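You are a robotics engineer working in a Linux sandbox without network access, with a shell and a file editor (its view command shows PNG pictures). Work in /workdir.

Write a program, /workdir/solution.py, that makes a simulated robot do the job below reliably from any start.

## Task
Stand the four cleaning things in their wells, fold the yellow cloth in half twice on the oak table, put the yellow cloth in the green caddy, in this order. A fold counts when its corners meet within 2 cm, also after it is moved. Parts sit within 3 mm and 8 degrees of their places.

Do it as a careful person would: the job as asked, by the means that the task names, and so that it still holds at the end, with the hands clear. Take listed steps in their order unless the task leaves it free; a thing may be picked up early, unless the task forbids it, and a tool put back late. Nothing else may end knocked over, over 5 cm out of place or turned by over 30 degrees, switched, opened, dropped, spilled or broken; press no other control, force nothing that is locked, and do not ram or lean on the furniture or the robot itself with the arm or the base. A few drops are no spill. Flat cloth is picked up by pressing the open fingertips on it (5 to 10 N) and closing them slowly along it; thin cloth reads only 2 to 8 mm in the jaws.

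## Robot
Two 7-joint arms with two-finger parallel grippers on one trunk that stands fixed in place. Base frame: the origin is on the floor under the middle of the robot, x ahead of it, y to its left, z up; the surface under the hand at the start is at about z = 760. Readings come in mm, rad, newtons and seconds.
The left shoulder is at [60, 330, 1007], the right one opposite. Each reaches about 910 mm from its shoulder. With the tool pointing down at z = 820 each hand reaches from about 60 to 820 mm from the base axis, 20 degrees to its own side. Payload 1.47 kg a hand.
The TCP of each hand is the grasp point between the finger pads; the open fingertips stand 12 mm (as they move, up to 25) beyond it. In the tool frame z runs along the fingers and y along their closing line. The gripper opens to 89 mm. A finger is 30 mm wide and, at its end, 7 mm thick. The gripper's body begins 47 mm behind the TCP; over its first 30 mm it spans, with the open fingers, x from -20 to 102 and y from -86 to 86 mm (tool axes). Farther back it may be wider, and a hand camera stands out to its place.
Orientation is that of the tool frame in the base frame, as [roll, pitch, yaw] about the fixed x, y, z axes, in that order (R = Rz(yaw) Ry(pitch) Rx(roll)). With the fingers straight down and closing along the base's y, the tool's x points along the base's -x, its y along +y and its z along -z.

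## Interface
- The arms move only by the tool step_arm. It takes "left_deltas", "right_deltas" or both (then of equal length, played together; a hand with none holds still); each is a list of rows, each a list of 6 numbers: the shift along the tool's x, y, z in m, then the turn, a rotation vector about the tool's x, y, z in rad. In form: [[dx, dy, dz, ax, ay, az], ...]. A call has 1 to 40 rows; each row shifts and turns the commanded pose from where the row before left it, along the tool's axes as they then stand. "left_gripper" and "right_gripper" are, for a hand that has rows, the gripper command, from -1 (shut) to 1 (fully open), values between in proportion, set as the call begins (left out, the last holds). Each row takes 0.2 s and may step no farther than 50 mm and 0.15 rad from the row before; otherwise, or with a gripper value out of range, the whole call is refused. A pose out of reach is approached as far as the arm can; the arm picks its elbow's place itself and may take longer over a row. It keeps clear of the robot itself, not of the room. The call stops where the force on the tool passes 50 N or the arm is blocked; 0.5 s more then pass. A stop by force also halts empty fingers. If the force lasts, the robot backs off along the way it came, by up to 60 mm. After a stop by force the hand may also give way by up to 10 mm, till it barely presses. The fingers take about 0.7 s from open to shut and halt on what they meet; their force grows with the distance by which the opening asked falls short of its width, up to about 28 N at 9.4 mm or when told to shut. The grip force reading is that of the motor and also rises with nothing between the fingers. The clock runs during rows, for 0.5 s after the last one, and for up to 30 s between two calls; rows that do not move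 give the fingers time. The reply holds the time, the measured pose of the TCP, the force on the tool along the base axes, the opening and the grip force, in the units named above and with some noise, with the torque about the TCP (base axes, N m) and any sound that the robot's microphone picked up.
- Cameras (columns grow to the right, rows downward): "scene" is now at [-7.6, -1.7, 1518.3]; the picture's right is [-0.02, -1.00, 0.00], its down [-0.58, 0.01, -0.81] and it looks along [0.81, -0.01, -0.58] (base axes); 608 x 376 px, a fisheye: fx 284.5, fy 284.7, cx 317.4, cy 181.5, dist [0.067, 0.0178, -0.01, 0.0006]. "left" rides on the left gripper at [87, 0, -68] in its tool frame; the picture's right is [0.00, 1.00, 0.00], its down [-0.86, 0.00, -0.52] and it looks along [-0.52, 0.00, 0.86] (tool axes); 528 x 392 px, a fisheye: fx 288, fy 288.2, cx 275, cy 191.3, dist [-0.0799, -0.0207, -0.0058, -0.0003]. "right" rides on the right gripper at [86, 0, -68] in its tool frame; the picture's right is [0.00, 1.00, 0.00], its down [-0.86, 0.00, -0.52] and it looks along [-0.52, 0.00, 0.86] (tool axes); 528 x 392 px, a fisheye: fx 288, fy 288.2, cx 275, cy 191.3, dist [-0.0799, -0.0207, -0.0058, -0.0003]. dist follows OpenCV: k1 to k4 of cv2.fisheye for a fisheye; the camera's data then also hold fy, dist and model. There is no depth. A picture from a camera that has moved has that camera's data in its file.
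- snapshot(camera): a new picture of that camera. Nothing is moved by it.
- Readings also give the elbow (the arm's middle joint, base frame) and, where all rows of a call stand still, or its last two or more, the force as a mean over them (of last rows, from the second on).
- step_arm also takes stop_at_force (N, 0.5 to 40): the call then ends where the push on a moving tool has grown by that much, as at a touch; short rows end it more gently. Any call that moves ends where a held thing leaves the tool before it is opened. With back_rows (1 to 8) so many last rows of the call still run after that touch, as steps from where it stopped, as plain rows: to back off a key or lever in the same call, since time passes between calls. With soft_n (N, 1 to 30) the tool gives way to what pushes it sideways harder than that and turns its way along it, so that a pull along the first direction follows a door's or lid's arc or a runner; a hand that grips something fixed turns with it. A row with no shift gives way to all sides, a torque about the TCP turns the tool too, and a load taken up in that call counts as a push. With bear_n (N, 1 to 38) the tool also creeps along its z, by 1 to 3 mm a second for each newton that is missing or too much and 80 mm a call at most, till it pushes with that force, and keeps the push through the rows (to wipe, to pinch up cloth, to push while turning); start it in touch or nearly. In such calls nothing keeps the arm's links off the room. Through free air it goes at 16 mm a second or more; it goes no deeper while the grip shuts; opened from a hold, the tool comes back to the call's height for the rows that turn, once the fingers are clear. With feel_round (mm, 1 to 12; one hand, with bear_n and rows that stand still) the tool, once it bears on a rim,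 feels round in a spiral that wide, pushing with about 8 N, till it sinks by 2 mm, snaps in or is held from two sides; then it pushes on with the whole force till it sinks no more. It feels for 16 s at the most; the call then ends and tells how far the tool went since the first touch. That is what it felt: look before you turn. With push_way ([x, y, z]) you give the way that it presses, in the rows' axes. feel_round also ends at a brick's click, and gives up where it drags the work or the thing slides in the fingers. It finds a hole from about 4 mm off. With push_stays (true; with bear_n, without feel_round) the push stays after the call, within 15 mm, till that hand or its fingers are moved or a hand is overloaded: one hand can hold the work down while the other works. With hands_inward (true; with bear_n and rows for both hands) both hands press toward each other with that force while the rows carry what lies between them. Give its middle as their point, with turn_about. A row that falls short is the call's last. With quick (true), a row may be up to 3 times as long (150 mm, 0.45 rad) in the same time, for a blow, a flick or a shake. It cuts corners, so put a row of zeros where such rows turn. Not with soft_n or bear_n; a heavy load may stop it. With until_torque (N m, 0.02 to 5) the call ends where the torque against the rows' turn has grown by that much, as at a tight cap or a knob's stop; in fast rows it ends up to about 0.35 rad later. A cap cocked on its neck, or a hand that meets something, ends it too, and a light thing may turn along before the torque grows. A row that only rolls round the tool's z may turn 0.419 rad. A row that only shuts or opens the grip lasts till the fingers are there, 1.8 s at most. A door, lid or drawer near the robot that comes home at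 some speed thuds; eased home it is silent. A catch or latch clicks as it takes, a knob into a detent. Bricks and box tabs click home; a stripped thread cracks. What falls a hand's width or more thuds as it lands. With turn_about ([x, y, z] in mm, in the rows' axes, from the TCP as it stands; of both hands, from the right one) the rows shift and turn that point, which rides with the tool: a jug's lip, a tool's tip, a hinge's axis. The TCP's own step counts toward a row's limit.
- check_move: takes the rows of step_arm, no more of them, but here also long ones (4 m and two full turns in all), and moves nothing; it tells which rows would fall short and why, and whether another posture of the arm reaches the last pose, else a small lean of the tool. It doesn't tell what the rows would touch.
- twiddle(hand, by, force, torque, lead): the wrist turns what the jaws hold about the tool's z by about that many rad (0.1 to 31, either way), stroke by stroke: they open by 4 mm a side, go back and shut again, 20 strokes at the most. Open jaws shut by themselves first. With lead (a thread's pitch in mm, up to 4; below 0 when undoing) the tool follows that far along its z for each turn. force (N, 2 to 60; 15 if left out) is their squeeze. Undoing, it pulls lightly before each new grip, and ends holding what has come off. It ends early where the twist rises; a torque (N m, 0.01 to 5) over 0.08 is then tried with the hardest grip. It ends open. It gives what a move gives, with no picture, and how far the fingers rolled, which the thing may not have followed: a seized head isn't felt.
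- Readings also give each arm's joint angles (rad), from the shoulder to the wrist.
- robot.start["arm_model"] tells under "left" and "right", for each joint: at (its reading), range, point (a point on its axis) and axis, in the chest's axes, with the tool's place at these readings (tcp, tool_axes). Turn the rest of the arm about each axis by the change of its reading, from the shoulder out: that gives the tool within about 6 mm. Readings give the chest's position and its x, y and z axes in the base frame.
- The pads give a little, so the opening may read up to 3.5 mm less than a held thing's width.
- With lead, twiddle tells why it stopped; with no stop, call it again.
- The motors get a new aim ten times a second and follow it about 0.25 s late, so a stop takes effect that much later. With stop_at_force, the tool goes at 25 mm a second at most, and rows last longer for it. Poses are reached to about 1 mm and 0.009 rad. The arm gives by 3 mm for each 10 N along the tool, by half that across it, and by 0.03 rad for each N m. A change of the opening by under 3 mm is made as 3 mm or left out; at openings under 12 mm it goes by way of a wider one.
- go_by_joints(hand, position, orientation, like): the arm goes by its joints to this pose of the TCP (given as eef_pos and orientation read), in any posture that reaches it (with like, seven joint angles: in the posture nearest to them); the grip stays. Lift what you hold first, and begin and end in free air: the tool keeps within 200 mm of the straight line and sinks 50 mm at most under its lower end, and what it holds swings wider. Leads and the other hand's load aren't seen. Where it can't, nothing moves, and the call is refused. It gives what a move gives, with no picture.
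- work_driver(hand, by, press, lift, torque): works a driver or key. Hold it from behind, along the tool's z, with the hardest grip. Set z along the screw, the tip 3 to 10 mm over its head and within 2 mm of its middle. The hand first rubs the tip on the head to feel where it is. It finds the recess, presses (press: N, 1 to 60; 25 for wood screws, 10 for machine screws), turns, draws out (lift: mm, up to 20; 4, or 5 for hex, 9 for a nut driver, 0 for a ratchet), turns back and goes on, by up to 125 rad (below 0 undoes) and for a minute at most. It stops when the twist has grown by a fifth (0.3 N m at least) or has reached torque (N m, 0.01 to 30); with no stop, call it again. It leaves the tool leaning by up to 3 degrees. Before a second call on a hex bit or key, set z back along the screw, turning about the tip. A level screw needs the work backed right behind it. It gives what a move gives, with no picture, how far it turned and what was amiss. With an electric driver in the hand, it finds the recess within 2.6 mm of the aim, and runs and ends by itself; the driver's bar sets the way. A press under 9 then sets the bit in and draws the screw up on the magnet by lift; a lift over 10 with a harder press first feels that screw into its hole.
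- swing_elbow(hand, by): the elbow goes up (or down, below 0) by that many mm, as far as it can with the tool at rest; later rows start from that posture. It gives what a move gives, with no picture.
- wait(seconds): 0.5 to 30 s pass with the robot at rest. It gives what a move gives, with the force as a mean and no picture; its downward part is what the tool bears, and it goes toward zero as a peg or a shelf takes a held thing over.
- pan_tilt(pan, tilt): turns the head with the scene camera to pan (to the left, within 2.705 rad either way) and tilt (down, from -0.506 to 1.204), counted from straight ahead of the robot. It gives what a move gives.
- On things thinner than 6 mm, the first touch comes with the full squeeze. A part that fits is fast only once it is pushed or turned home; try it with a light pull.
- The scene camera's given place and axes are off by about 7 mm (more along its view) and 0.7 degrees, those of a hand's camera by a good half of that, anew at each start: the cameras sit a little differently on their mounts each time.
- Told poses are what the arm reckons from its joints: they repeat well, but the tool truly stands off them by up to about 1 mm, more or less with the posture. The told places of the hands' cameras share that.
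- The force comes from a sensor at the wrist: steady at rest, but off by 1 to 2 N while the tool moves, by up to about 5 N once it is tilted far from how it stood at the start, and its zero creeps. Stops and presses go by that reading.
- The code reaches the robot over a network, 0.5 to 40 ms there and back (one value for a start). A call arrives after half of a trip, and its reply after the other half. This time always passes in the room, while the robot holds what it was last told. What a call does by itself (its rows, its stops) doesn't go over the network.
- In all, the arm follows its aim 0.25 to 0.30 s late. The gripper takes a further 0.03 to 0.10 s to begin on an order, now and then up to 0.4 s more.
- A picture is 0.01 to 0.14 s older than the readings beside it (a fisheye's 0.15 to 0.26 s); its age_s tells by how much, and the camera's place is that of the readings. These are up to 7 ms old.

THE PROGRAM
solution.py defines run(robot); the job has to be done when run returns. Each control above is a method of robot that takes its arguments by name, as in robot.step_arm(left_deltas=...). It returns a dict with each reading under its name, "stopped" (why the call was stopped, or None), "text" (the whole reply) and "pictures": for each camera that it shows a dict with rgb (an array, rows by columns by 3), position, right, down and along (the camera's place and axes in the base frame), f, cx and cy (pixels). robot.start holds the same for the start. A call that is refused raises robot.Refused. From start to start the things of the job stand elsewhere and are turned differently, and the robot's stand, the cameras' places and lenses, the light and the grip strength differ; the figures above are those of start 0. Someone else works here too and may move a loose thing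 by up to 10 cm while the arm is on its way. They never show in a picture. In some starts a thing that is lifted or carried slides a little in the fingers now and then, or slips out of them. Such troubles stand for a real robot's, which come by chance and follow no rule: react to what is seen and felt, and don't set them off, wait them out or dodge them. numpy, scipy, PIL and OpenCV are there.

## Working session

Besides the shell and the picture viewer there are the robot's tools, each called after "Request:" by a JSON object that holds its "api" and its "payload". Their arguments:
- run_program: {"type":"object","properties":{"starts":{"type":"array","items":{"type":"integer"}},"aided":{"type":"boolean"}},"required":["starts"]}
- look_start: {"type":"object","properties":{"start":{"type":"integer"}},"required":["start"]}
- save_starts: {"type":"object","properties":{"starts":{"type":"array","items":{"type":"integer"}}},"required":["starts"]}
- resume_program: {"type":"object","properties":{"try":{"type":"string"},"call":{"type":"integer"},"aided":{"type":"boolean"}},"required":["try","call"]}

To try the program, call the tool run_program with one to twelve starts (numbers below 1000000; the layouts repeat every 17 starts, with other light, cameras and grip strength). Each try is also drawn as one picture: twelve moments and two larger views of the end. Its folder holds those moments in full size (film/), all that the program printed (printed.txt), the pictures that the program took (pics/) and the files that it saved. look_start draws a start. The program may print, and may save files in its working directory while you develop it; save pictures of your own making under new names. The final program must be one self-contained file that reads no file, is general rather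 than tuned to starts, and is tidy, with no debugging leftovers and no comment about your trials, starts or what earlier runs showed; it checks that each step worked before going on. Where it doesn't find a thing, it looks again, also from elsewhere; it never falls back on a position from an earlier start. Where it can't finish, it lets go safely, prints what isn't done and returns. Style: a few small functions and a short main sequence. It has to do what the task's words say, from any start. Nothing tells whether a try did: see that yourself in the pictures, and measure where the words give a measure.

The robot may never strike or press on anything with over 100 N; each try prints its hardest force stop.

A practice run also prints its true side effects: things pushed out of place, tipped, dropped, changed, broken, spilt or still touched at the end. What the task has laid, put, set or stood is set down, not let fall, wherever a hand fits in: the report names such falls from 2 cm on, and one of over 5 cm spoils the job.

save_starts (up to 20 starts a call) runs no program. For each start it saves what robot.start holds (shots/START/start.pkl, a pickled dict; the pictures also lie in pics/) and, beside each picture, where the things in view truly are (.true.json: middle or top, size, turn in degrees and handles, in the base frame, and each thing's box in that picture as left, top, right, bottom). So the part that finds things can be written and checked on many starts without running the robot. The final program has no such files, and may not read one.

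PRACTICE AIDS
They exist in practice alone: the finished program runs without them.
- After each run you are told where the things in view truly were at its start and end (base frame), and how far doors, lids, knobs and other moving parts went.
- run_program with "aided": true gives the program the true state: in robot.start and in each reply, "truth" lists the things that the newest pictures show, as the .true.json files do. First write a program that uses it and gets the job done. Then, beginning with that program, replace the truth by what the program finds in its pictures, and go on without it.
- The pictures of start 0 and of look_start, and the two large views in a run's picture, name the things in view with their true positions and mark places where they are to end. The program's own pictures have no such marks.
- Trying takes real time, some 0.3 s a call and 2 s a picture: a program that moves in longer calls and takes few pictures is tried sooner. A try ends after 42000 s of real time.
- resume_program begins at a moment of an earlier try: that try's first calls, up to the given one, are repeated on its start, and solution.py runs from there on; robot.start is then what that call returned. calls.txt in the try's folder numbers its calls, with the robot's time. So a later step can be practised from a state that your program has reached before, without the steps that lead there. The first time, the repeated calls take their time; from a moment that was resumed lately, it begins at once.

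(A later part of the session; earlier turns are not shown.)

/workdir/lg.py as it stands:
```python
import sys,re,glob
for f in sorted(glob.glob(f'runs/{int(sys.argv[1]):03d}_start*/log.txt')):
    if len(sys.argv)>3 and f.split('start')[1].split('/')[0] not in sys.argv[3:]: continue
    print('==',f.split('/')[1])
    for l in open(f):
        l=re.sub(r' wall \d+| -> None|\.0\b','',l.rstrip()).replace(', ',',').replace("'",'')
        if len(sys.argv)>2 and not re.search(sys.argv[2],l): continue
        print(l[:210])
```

View /workdir/v/a.png

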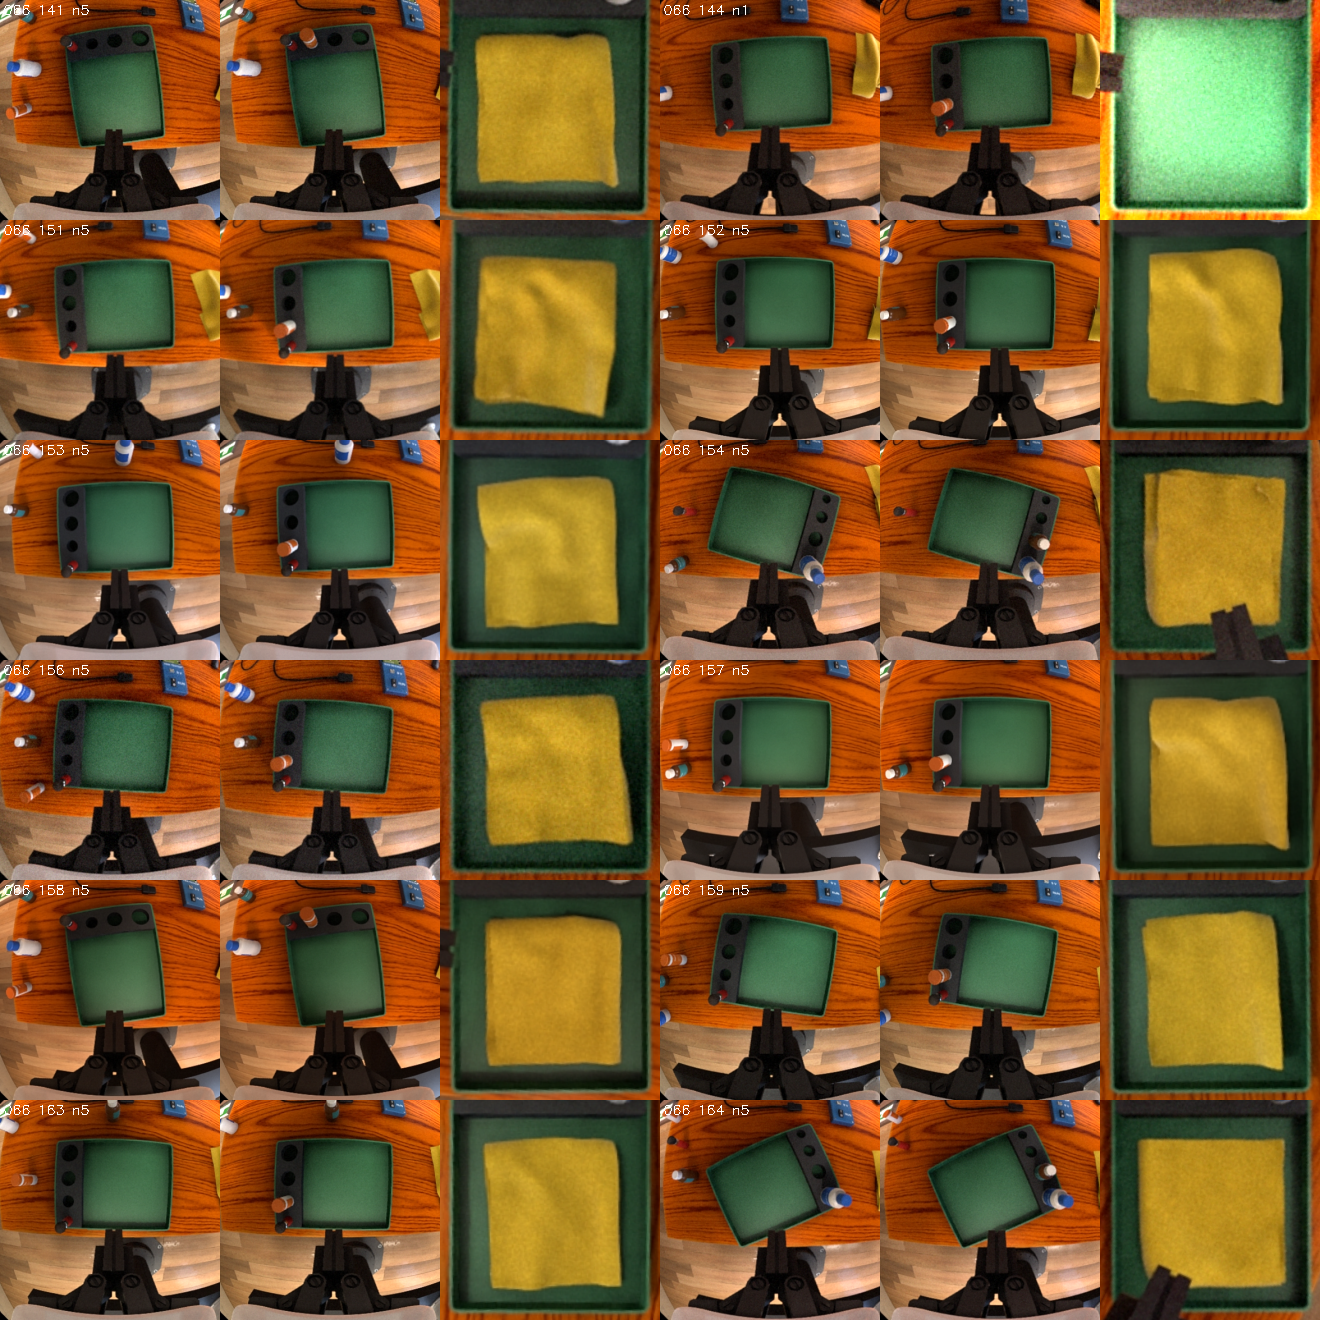

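```bash
cd /workdir && python lg.py 66 '^pinch -> .* w [0-9.]+ [1-9]|legs|^pinch_middles|^spread|^flatten|^fold_once' 154 156 164 | sed 's/gaps.*max [0-9]*//' | cut -c1-170; for d in 066_start154 057_start112; do grep -n 'draw_taut' runs/$d/log.txt | tail -1 | sed 's/.* c /c /'; done; grep -n ' 3[0-9][0-9]\.[0-9] s' runs/066_start154/calls.txt | sed -n '20,60p' | cut -d: -f2 | tr '\n' ';'
```

```text
== 066_start154
pinch -> True T [[525,-131,765],[494,-197,761],[549,-318,761],[604,-114,769]]  0.31 w 2.4 2.4 c 147 t 210.4
spread T [[422,-66,761],[423,-358,762],[657,-360,761],[716,-79,761]]  0.94 c 163 t 232.6
pinch -> False T [[450,-70,761],[455,-363,762],[651,-366,761],[686,-75,761]]  0.78 w 3.9 2.7 c 172 t 251.1
   legs [116.8,113.2] aim [145.2,146.2] act [144.7,145.2]
pinch_middles -> False T [[450,-70,761],[455,-363,762],[651,-366,761],[686,-75,761]]  0.78 c 172 t 251.1
flatten T [[423,-68,761],[422,-357,762],[684,-363,761],[718,-76,761]]  0.97 c 194 t 280
pinch -> True T [[451,-69,761],[459,-360,762],[683,-369,761],[686,-73,762]]  0.81 w 3.9 3.3 c 203 t 297.6
   legs [118.2,109.4] aim [146.5,147.3] act [146.2,146.4]
pinch_middles -> False T [[451,-69,761],[460,-360,762],[683,-369,761],[686,-73,762]]  0.81 c 207 t 299.6
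flatten T [[420,-67,761],[422,-357,762],[712,-364,761],[715,-72,761]]  0.99 c 226 t 326.6
pinch -> True T [[447,-68,761],[458,-361,762],[684,-366,761],[684,-70,762]]  0.79 w 3.9 3.6 c 235 t 344.8
   legs [118.7,110.7] aim [145.6,147.1] act [145.8,146.6]
pinch_middles -> True T [[447,-68,761],[458,-361,762],[684,-366,761],[684,-70,762]]  0.79 c 239 t 346.9
fold_once T [[597,-76,763],[565,-356,761],[593,-374,761],[599,-79,764]]  0.48 c 250 t 363.1
== 066_start156
pinch -> True T [[502,-44,763],[436,-100,761],[407,-209,761],[551,-95,771]]  0.25 w 2.3 2.3 c 160 t 249.9
spread T [[370,-57,761],[373,-350,762],[610,-342,761],[662,-61,761]]  0.97 c 176 t 274.8
pinch -> False T [[400,-56,761],[401,-350,762],[614,-349,761],[634,-58,761]]  0.79 w 3.4 3 c 185 t 295.2
   legs [116.6,116.4] aim [146.7,145.2] act [146.6,144.4]
pinch_middles -> False T [[400,-56,761],[401,-350,762],[614,-349,761],[634,-58,761]]  0.79 c 185 t 295.2
flatten T [[372,-57,761],[372,-349,762],[661,-353,761],[667,-60,761]]  1 c 207 t 325.5
pinch -> False T [[402,-56,761],[400,-349,762],[631,-355,761],[636,-59,761]]  0.81 w 4.2 3 c 218 t 346.1
   legs [116.6,116.1] aim [146.8,144.7] act [146.6,144.1]
pinch_middles -> False T [[402,-56,761],[400,-349,762],[631,-355,761],[636,-59,761]]  0.81 c 218 t 346.1
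flatten T [[372,-55,761],[374,-347,762],[665,-349,761],[667,-56,761]]  0.99 c 237 t 374.1
pinch -> True T [[402,-55,761],[404,-348,762],[634,-352,761],[637,-56,761]]  0.82 w 4.2 4.2 c 246 t 392
   legs [116.7,115.3] aim [147.6,146.1] act [146.8,145.2]
pinch_middles -> True T [[402,-55,761],[404,-348,762],[634,-352,761],[637,-56,761]]  0.82 c 250 t 394.1
fold_once T [[547,-57,761],[544,-352,761],[547,-355,762],[549,-59,763]]  0.48 c 262 t 408.9
== 066_start164
pinch -> True T [[601,-101,767],[562,-157,761],[591,-264,761],[658,-114,762]]  0.24 w 2.1 2.3 c 134 t 205.3
spread T [[423,-46,761],[422,-337,762],[654,-348,761],[705,-77,761]]  0.9 c 149 t 227.1
pinch -> False T [[454,-46,761],[454,-338,762],[648,-349,761],[682,-66,761]]  0.73 w 3.6 2.3 c 159 t 245.9
   legs [114.5,114] aim [145.9,145.7] act [145.4,146]
pinch_middles -> False T [[454,-46,761],[454,-338,762],[648,-349,761],[682,-66,761]]  0.73 c 159 t 245.9
flatten T [[422,-50,761],[421,-339,762],[683,-349,761],[711,-66,761]]  0.93 c 181 t 276.3
pinch -> False T [[453,-48,761],[451,-341,762],[659,-351,761],[686,-57,766]]  0.78 w 3.9 2.9 c 190 t 295.5
   legs [115.6,115.5] aim [146.5,146.2] act [146.6,145.5]
pinch_middles -> False T [[453,-48,761],[451,-341,762],[659,-351,761],[686,-57,766]]  0.78 c 190 t 295.5
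flatten T [[420,-51,761],[421,-342,762],[683,-347,761],[714,-59,767]]  0.98 c 212 t 327
pinch -> False T [[451,-51,761],[453,-343,762],[684,-353,761],[686,-56,766]]  0.8 w 4.4 2.3 c 223 t 347.6
   legs [117,114.5] aim [147.6,146.4] act [148.1,146.5]
pinch_middles -> False T [[451,-51,761],[453,-343,762],[684,-353,761],[686,-56,766]]  0.8 c 223 t 347.6
flatten T [[420,-51,761],[420,-343,762],[713,-350,761],[714,-58,766]]  1 c 245 t 378.6
pinch -> False T [[449,-51,761],[452,-343,762],[683,-353,761],[684,-56,766]]  0.79 w 3.9 2.9 c 257 t 398.4
   legs [116.5,114.1] aim [146.3,146.8] act [145.4,146.1]
pinch_middles -> False T [[449,-51,761],[452,-343,762],[683,-353,761],[684,-56,766]]  0.79 c 257 t 398.4
flatten T [[420,-51,760],[419,-343,762],[712,-352,761],[714,-58,766]]  1 c 276 t 426.4
pinch -> True T [[450,-51,761],[449,-343,762],[681,-353,761],[684,-57,766]]  0.8 w 3.9 2.3 c 285 t 446.5
   legs [115.9,115.7] aim [146.3,146] act [145.8,145.7]
pinch_middles -> True T [[450,-51,761],[449,-343,762],[681,-353,761],[684,-57,766]]  0.8 c 289 t 448.7
fold_once T [[596,-54,761],[590,-347,761],[595,-354,762],[598,-60,768]]  0.5 c 301 t 464.5
c 244 t 353.6
c 185 t 288.4
227 329.8 s step_arm;228 330.8 s wait;229 330.8 s snapshot;230 334.0 s step_arm;231 335.7 s step_arm;232 337.2 s step_arm;233 338.4 s step_arm;234 344.1 s step_arm;235 344.8 s step_arm;236 345.8 s wait;237 345.8 s snapshot;238 346.9 s wait;239 346.9 s snapshot;240 349.8 s step_arm;241 350.6 s step_arm;242 352.1 s step_arm;243 352.9 s step_arm;244 353.6 s step_arm;245 354.9 s step_arm;246 357.6 s step_arm;247 359.5 s step_arm;248 360.6 s step_arm;249 362.4 s step_arm;250 363.1 s go_by_joints;251 366.3 s step_arm;252 367.3 s wait;253 367.3 s snapshot;254 369.5 s step_arm;255 371.0 s step_arm;256 375.4 s step_arm;257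 376.3 s step_arm;258 379.4 s step_arm;259 380.4 s wait;260 380.4 s snapshot;261 383.0 s step_arm;262 385.9 s go_by_joints;263 388.3 s step_arm;264 392.8 s step_arm;265 393.9 s step_arm;266 395.1 s step_arm;267 398.4 s step_arm;
```

```bash
cd /workdir && wc -l src/*.py && cat mk.sh mkr.sh
```

```text
  345 src/p1.py
  141 src/p2.py
  276 src/p3.py
  113 src/p4.py
  394 src/p5.py
   37 src/p6.py
 1306 total
#!/bin/bash
# usage: mk.sh [dev main]
cd /workdir
if [ -z "$1" ]; then cat src/p?.py > solution.py; else cat src/p?.py dev/shim.py dev/$1.py > solution.py; fi
python -c "import ast;ast.parse(open('solution.py').read())" && wc -l solution.py
#!/bin/bash
# usage: mkr.sh main 'extra code' : build for a resume
cd /workdir; cat src/p?.py dev/shim.py dev/m4.py dev/res.py dev/$1.py > solution.py; echo "$2" >> solution.py
python -c "import ast;ast.parse(open('solution.py').read())" && wc -l solution.py
```

```bash
cd /workdir && cat src/p3.py
```

```text
# ---------------------------------------------------------------- the cleaning things

CRUISE = 920  # a height that clears all four things with room to spare
LOOKOUTS = tuple(itertools.product((520, 700), (420, 220, 20)))


class Bench:
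    """What has been seen of the table: its front edge, its bare part, the caddy, the items' feet and the cloth."""

    def __init__(self, arms):
        self.arms = arms
        self.edge = self.bare = self.lane = self.cloth = self.view = self.caddy = self.feet = None

    def look_over(self):
        views = survey(self.arms)
        self.arms.park(RIGHT)
        self.arms.park(LEFT)
        self.edge = front_edge(views)
        self.bare = bare_strips(views, self.edge)
        self.cloth = (self.edge + 160, -250)
        self.caddy = find_caddy(views, (580, 100), 260) or self.search_caddy()
        self.feet = {item: find_item(views[:4], item, (620, 300), 320, self.caddy) for item in ITEMS}

    def look_down(self, xy, z=1110, yaw=-pi):
        """Looks down on a place with the left hand, from nearer to its shoulder if it would have to lean far."""
        while norm(viewpoint(LEFT, xy, z, yaw)[4:] + .4 * heading(yaw)) > .4:
            xy = xy - 10 * heading(azimuth(LEFT, xy))
        self.arms.move({LEFT: viewpoint(LEFT, xy, z, yaw)}, opening=0)
        return self.arms.look(LEFT)

    def search_caddy(self):
        for place in LOOKOUTS:
            caddy = find_caddy([self.look_down(place)], place, 220)
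            if caddy:
                return caddy
        raise Failed('the caddy is nowhere to be seen')

    def follow_caddy(self, view, doubt=6):
        """Notes where the caddy is now and tells whether it has been moved."""
        before = self.caddy
        found = find_caddy([view], before.middle, 120, before.yaw + np.arange(-10, 11) * .05) or before
        moved = norm(found.point(WELL_ROW) - before.point(WELL_ROW)) > 20
        if moved or doubt:
            self.caddy = found if moved else fit_caddy([view], before, doubt)
        return moved

    def look_at_caddy(self, yaw=ACROSS):
        view = self.look_down(self.caddy.point(0), yaw=yaw)
        self.follow_caddy(view)
        return view

    def others(self, item):
        return {other: foot for other, foot in self.feet.items() if other != item and foot is not None}

    def worth(self, item, q):
        """How good a pose is for holding the item, by the room among the others, the reach and the wrist's turn."""
        turn = abs(q[3] + pi - azimuth(LEFT, q))
        excess = max(0, 100 * (turn - 2.8), *(stretch_of(LEFT, raised(q, by)) - 638 for by in (0, 60)))
        return room_for_hand(q, width_of(item) + 20, self.others(item)) - 3 * excess - 2 * turn

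    def best_grip(self, item, xy, z, lean):
        """The best of the poses in which the left hand holds the item at this place with this lean."""
        yaws = azimuth(LEFT, xy) - pi + np.linspace(-2.4, 2.4, 33)
        return max((slanted(xy, z, yaw, lean) for yaw in yaws), key=lambda q: self.worth(item, q))


def slanted(xy, z, yaw, lean):
    """The pose that leans about its closing line, so that its camera rises."""
    return pose((*xy[:2], z), yaw, -lean * heading(yaw))


def room_for_hand(q, opening, feet):
    """The gap that the hand and its line of sight, coming down to this pose, leave to the items on these feet."""
    gaps = [25]
    for item, foot in feet.items():
        axis = foot + np.outer(np.arange(item.profile[-1][0], -100, -8), [0, 0, 1])
        x, y, z = ((axis - q[:3]) @ tool_axes(q)).T
        across = abs(y) - np.interp(-z, [-25, 0, 40], [opening / 2 + 10, opening / 2 + 25, 86])
        along = np.maximum(-20 - x, x - np.where(z < -38, 105, 20))
        gaps.extend((np.hypot(across.clip(0), along.clip(0)) - width_of(item) / 2)[z < 35])
        gaps.append(np.hypot(x[0] - np.clip(x[0], 0, 60), y[0]) / 2)
    return min(gaps)


def above(q, z):
    """The pose at another height, drawn in toward the left shoulder if the arm needs it."""
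    q = raised(q, z - q[2])
    while stretch_of(LEFT, q) > 638:
        q[:2] -= 3 * heading(azimuth(LEFT, q))
    return q


def holds_item(arms):
    return arms.read(LEFT, 'grip_width') > 10


def touch_down(arms, q, **options):
    """Lowers the left hand from above till it touches, and tells whether that is at this pose."""
    arms.move({LEFT: above(q, CRUISE + 30)}, **options)
    if not arms.attempt({LEFT: above(q, q[2] + 28)}, stride=5, stop_at_force=5):
        arms.attempt({LEFT: raised(q, -8)}, stride=2.5, stop_at_force=3)
    return arms.pose(LEFT)[2] < q[2] + 8


def rise(arms):
    q = arms.pose(LEFT)
    arms.move({LEFT: above(q, q[2] + 60)}, {LEFT: above(q, CRUISE + 30)}, stride=25)


def close_on(arms, item, arrived):
    """Shuts the jaws if the hand has arrived, and tells whether the item is between them; if not, withdraws."""
    if arrived:
        arms.stay([LEFT], opening=0)
        if abs(arms.read(LEFT, 'grip_width') - width_of(item) + 1) < 3:
            return True
        arms.stay([LEFT], opening=width_of(item) + 20)
    rise(arms)
    return False


def carry_over(arms, item, start, end):
    """Grips a lying item in one pose and sets it down in another. Tells whether it could be gripped."""
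    if not close_on(arms, item, touch_down(arms, start, opening=width_of(item) + 20)):
        return False
    rise(arms)
    touch_down(arms, end)
    arms.stay([LEFT], opening=width_of(item) + 20)
    rise(arms)
    return True


def over_fallen(bench, xy, yaw, lean=0):
    """The pose with the fingertips on the table or the tray's floor at this place."""
    floor = TRAY if bench.caddy.covers(xy) else TABLE
    return slanted(xy, floor + TIP * np.cos(lean) + 15 * np.sin(abs(lean)), wrap(yaw, azimuth(LEFT, xy) - 2 * pi), lean)


def raise_fallen(bench, item, xy, way):
    """Takes the next of three steps: the item is rolled clear, laid into the tray and set on its foot by a slanting hand."""
    def room(q):
        walls = abs(turned(bench.caddy.walls() - q[:2], -q[3])) - [17, width_of(item) / 2 + 19]
        return min(bench.worth(item, q), walls.max(1).min()) - 8 * norm(q[4:])

    def transfer(xy):
        options = [(over_fallen(bench, xy, way + flip, lean), over_fallen(bench, tray, ready + flip, lean))
                   for flip in (0, pi) for lean in (0, .25, -.25, .5)]
        return max(((min(map(room, poses)), poses) for poses in options), key=lambda option: option[0])

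    def rolling(toward):
        return [raised(over_fallen(bench, xy + on * heading(toward), toward + pi), width_of(item) - 4) for on in (-8, 30)]

    def gain(toward):
        return transfer(xy + 25 * heading(toward))[0] + min(5, *(bench.worth(item, q) for q in rolling(toward)))
    arms, tray = bench.arms, bench.caddy.point(40)
    ready = max(azimuth(LEFT, tray) - pi + np.array([-1.5, -1.1, -.7, .7, 1.1, 1.5]),
                key=lambda yaw: bench.worth(item, over_fallen(bench, tray, yaw, 1)) + yaw / 2)
    gap, poses = transfer(xy)
    if norm(xy - tray) < 25 and abs(wrap(way - ready)) < .3:
        carry_over(arms, item, over_fallen(bench, xy, way, 1), bench.best_grip(item, tray, TRAY + item.grip, 1 - pi / 2))
        arms.park(LEFT)
    elif gap < -3 or not carry_over(arms, item, *poses):
        start, end = rolling(max(np.arange(0, 2 * pi, .4), key=gain))
        touch_down(arms, start, opening=0)
        arms.attempt({LEFT: raised(end, arms.pose(LEFT)[2] - end[2])}, stride=4, bear_n=6)
        rise(arms)


def look_for(bench, item, place):
    """Looks from three sides. Returns where the item is, or None, and which way it points if it lies."""
    views = [bench.look_down(place + 75 * heading(yaw), yaw=yaw) for yaw in (ACROSS, -pi, -pi / 2)]
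    for view, (other, foot) in itertools.product(views, bench.others(item).items()):
        view.hide(silhouette(view, other, foot)[0])
    return find_fallen(views, item, place, 180, bench.caddy) or (find_item(views, item, place, 180, bench.caddy), None)


def locate(bench, item):
    """Searches for an item, from where the hand is, and stands it up if it has fallen. Returns its foot."""
    places = [bench.arms.pose(LEFT)[:2], *LOOKOUTS]
    for _ in range(24):
        place = places.pop(0)
        found, way = look_for(bench, item, place)
        if found is not None and norm(found[:2] - SHOULDER[LEFT][:2]) < 820:
            if norm(found[:2] - place) > 100:
                places.insert(0, found[:2])
            elif way is None:
                return found
            else:
                bench.look_at_caddy(-pi)
                raise_fallen(bench, item, found, way)
                places = [found, bench.caddy.point(40), *LOOKOUTS]
        if not places:
            raise Failed(f'the {item.name} is nowhere to be seen')
    raise Failed(f'the {item.name} cannot be stood up')


def pick_item(bench, item):
    """Grips the item where it stands now and lifts it. Returns the hand's lean and the item's colour bands."""
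    def grips(lean):
        return [bench.best_grip(item, xy, z + item.grip, lean) for xy, z in ((foot, foot[2]), (bench.caddy.well(item), TRAY))]
    arms = bench.arms
    for _ in range(6):
        if bench.feet[item] is None:
            bench.feet[item] = locate(bench, item)
        foot = bench.feet[item]
        lean = max((0, .15, .3, .45), key=lambda lean: sum(bench.worth(item, q) for q in grips(lean)) - 30 * lean)
        grip = grips(lean)[0]
        arms.move({LEFT: above(grip, CRUISE)}, opening=width_of(item) + 20)
        bench.feet[item] = seen = find_item([arms.look(LEFT)], item, foot, 120, bench.caddy)
        if seen is None or norm(seen - foot) > 8:
            continue
        grip[:3] += seen - foot
        arms.move({LEFT: above(grip, seen[2] + item.profile[-1][0] + 35)})
        if close_on(arms, item, not arms.attempt({LEFT: grip}, stride=5, stop_at_force=8)):
            view, tcp = arms.look(LEFT), arms.pose(LEFT)[:3]
            arms.move({LEFT: raised(grip, 40)}, {LEFT: above(grip, CRUISE + item.grip)}, stride=30)
            if holds_item(arms):
                return lean, colour_bands(view, item, tcp, [tcp[2] - seen[2]])
    raise Failed(f'the {item.name} cannot be picked up')


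def insert_item(bench, item, lean, bands):
    """Lowers the held item into its well, aiming by one picture of both, and lets go. Tells whether that worked."""
    arms, hang = bench.arms, np.array([0, 0, item.grip])

    def carrying(xy, z):
        return {LEFT: above(slanted(xy[:2] + hang[:2], 0, yaw, lean), z + hang[2])}

    def look_past_item(doubt):
        view, tcp = arms.look(LEFT), arms.pose(LEFT)[:3]
        foot = fit_item([view], item, tcp - [*hang[:2], grip_height(view, item, tcp, bands)], 25, doubt - 2)
        view.hide(silhouette(view, item, foot)[0])
        return bench.follow_caddy(view, doubt), tcp - foot

    for miss in ((0, 0), (0, 0), (1, 0), (0, -1), (-1, 0), (0, 1), (0, 0), (2, 0), (-2, 0)):
        yaw = bench.best_grip(item, bench.caddy.well(item), TRAY + item.grip, lean)[3]
        arms.move(carrying(bench.caddy.point(-40), CRUISE))
        hang = look_past_item(6)[1]
        if not holds_item(arms):
            return False
        arms.attempt(*(carrying(bench.caddy.well(item), z) for z in (CRUISE, RIM + 14)), stride=30)
        moved, hang = look_past_item(2)
        aim = bench.caddy.well(item) + turned(miss, yaw)
        if holds_item(arms) and not moved and norm(arms.pose(LEFT)[:2] - aim) < 30:
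            arms.attempt(carrying(aim, RIM + 8), carrying(aim, TRAY - 5), stride=2.5, stop_at_force=4)
            if arms.pose(LEFT)[2] < TRAY + hang[2] + 6:
                arms.stay([LEFT], opening=width_of(item) + 14)
                rise(arms)
                return True
        arms.move(carrying(arms.pose(LEFT), CRUISE))
    arms.move(carrying(bench.feet[item], CRUISE))
    raise Failed(f'the {item.name} does not go into its well')


def in_well(bench, item, enough):
    """Tells whether the item is seen in its well from any, or all, of three sides."""
    views = (bench.look_at_caddy(yaw) for yaw in (-pi, ACROSS, -pi / 2))
    return enough(likeness(view, item, grid(bench.caddy.well(item), 12, 2), TRAY).max() > .27 for view in views)


def stand_item(bench, item):
    for _ in range(3):
        seated = insert_item(bench, item, *pick_item(bench, item))
        if in_well(bench, item, any if seated else all):
            bench.feet[item] = at_height(bench.caddy.well(item), TRAY)
            return
        bench.feet[item] = None
    raise Failed(f'the {item.name} does not stay in its well')


def stand_items(bench):
    """Stands the items in their wells, from the well nearest to the left shoulder outward."""
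    for item in sorted(ITEMS, key=lambda item: norm(bench.caddy.well(item) - SHOULDER[LEFT][:2])):
        stand_item(bench, item)
    bench.arms.park(LEFT)
```

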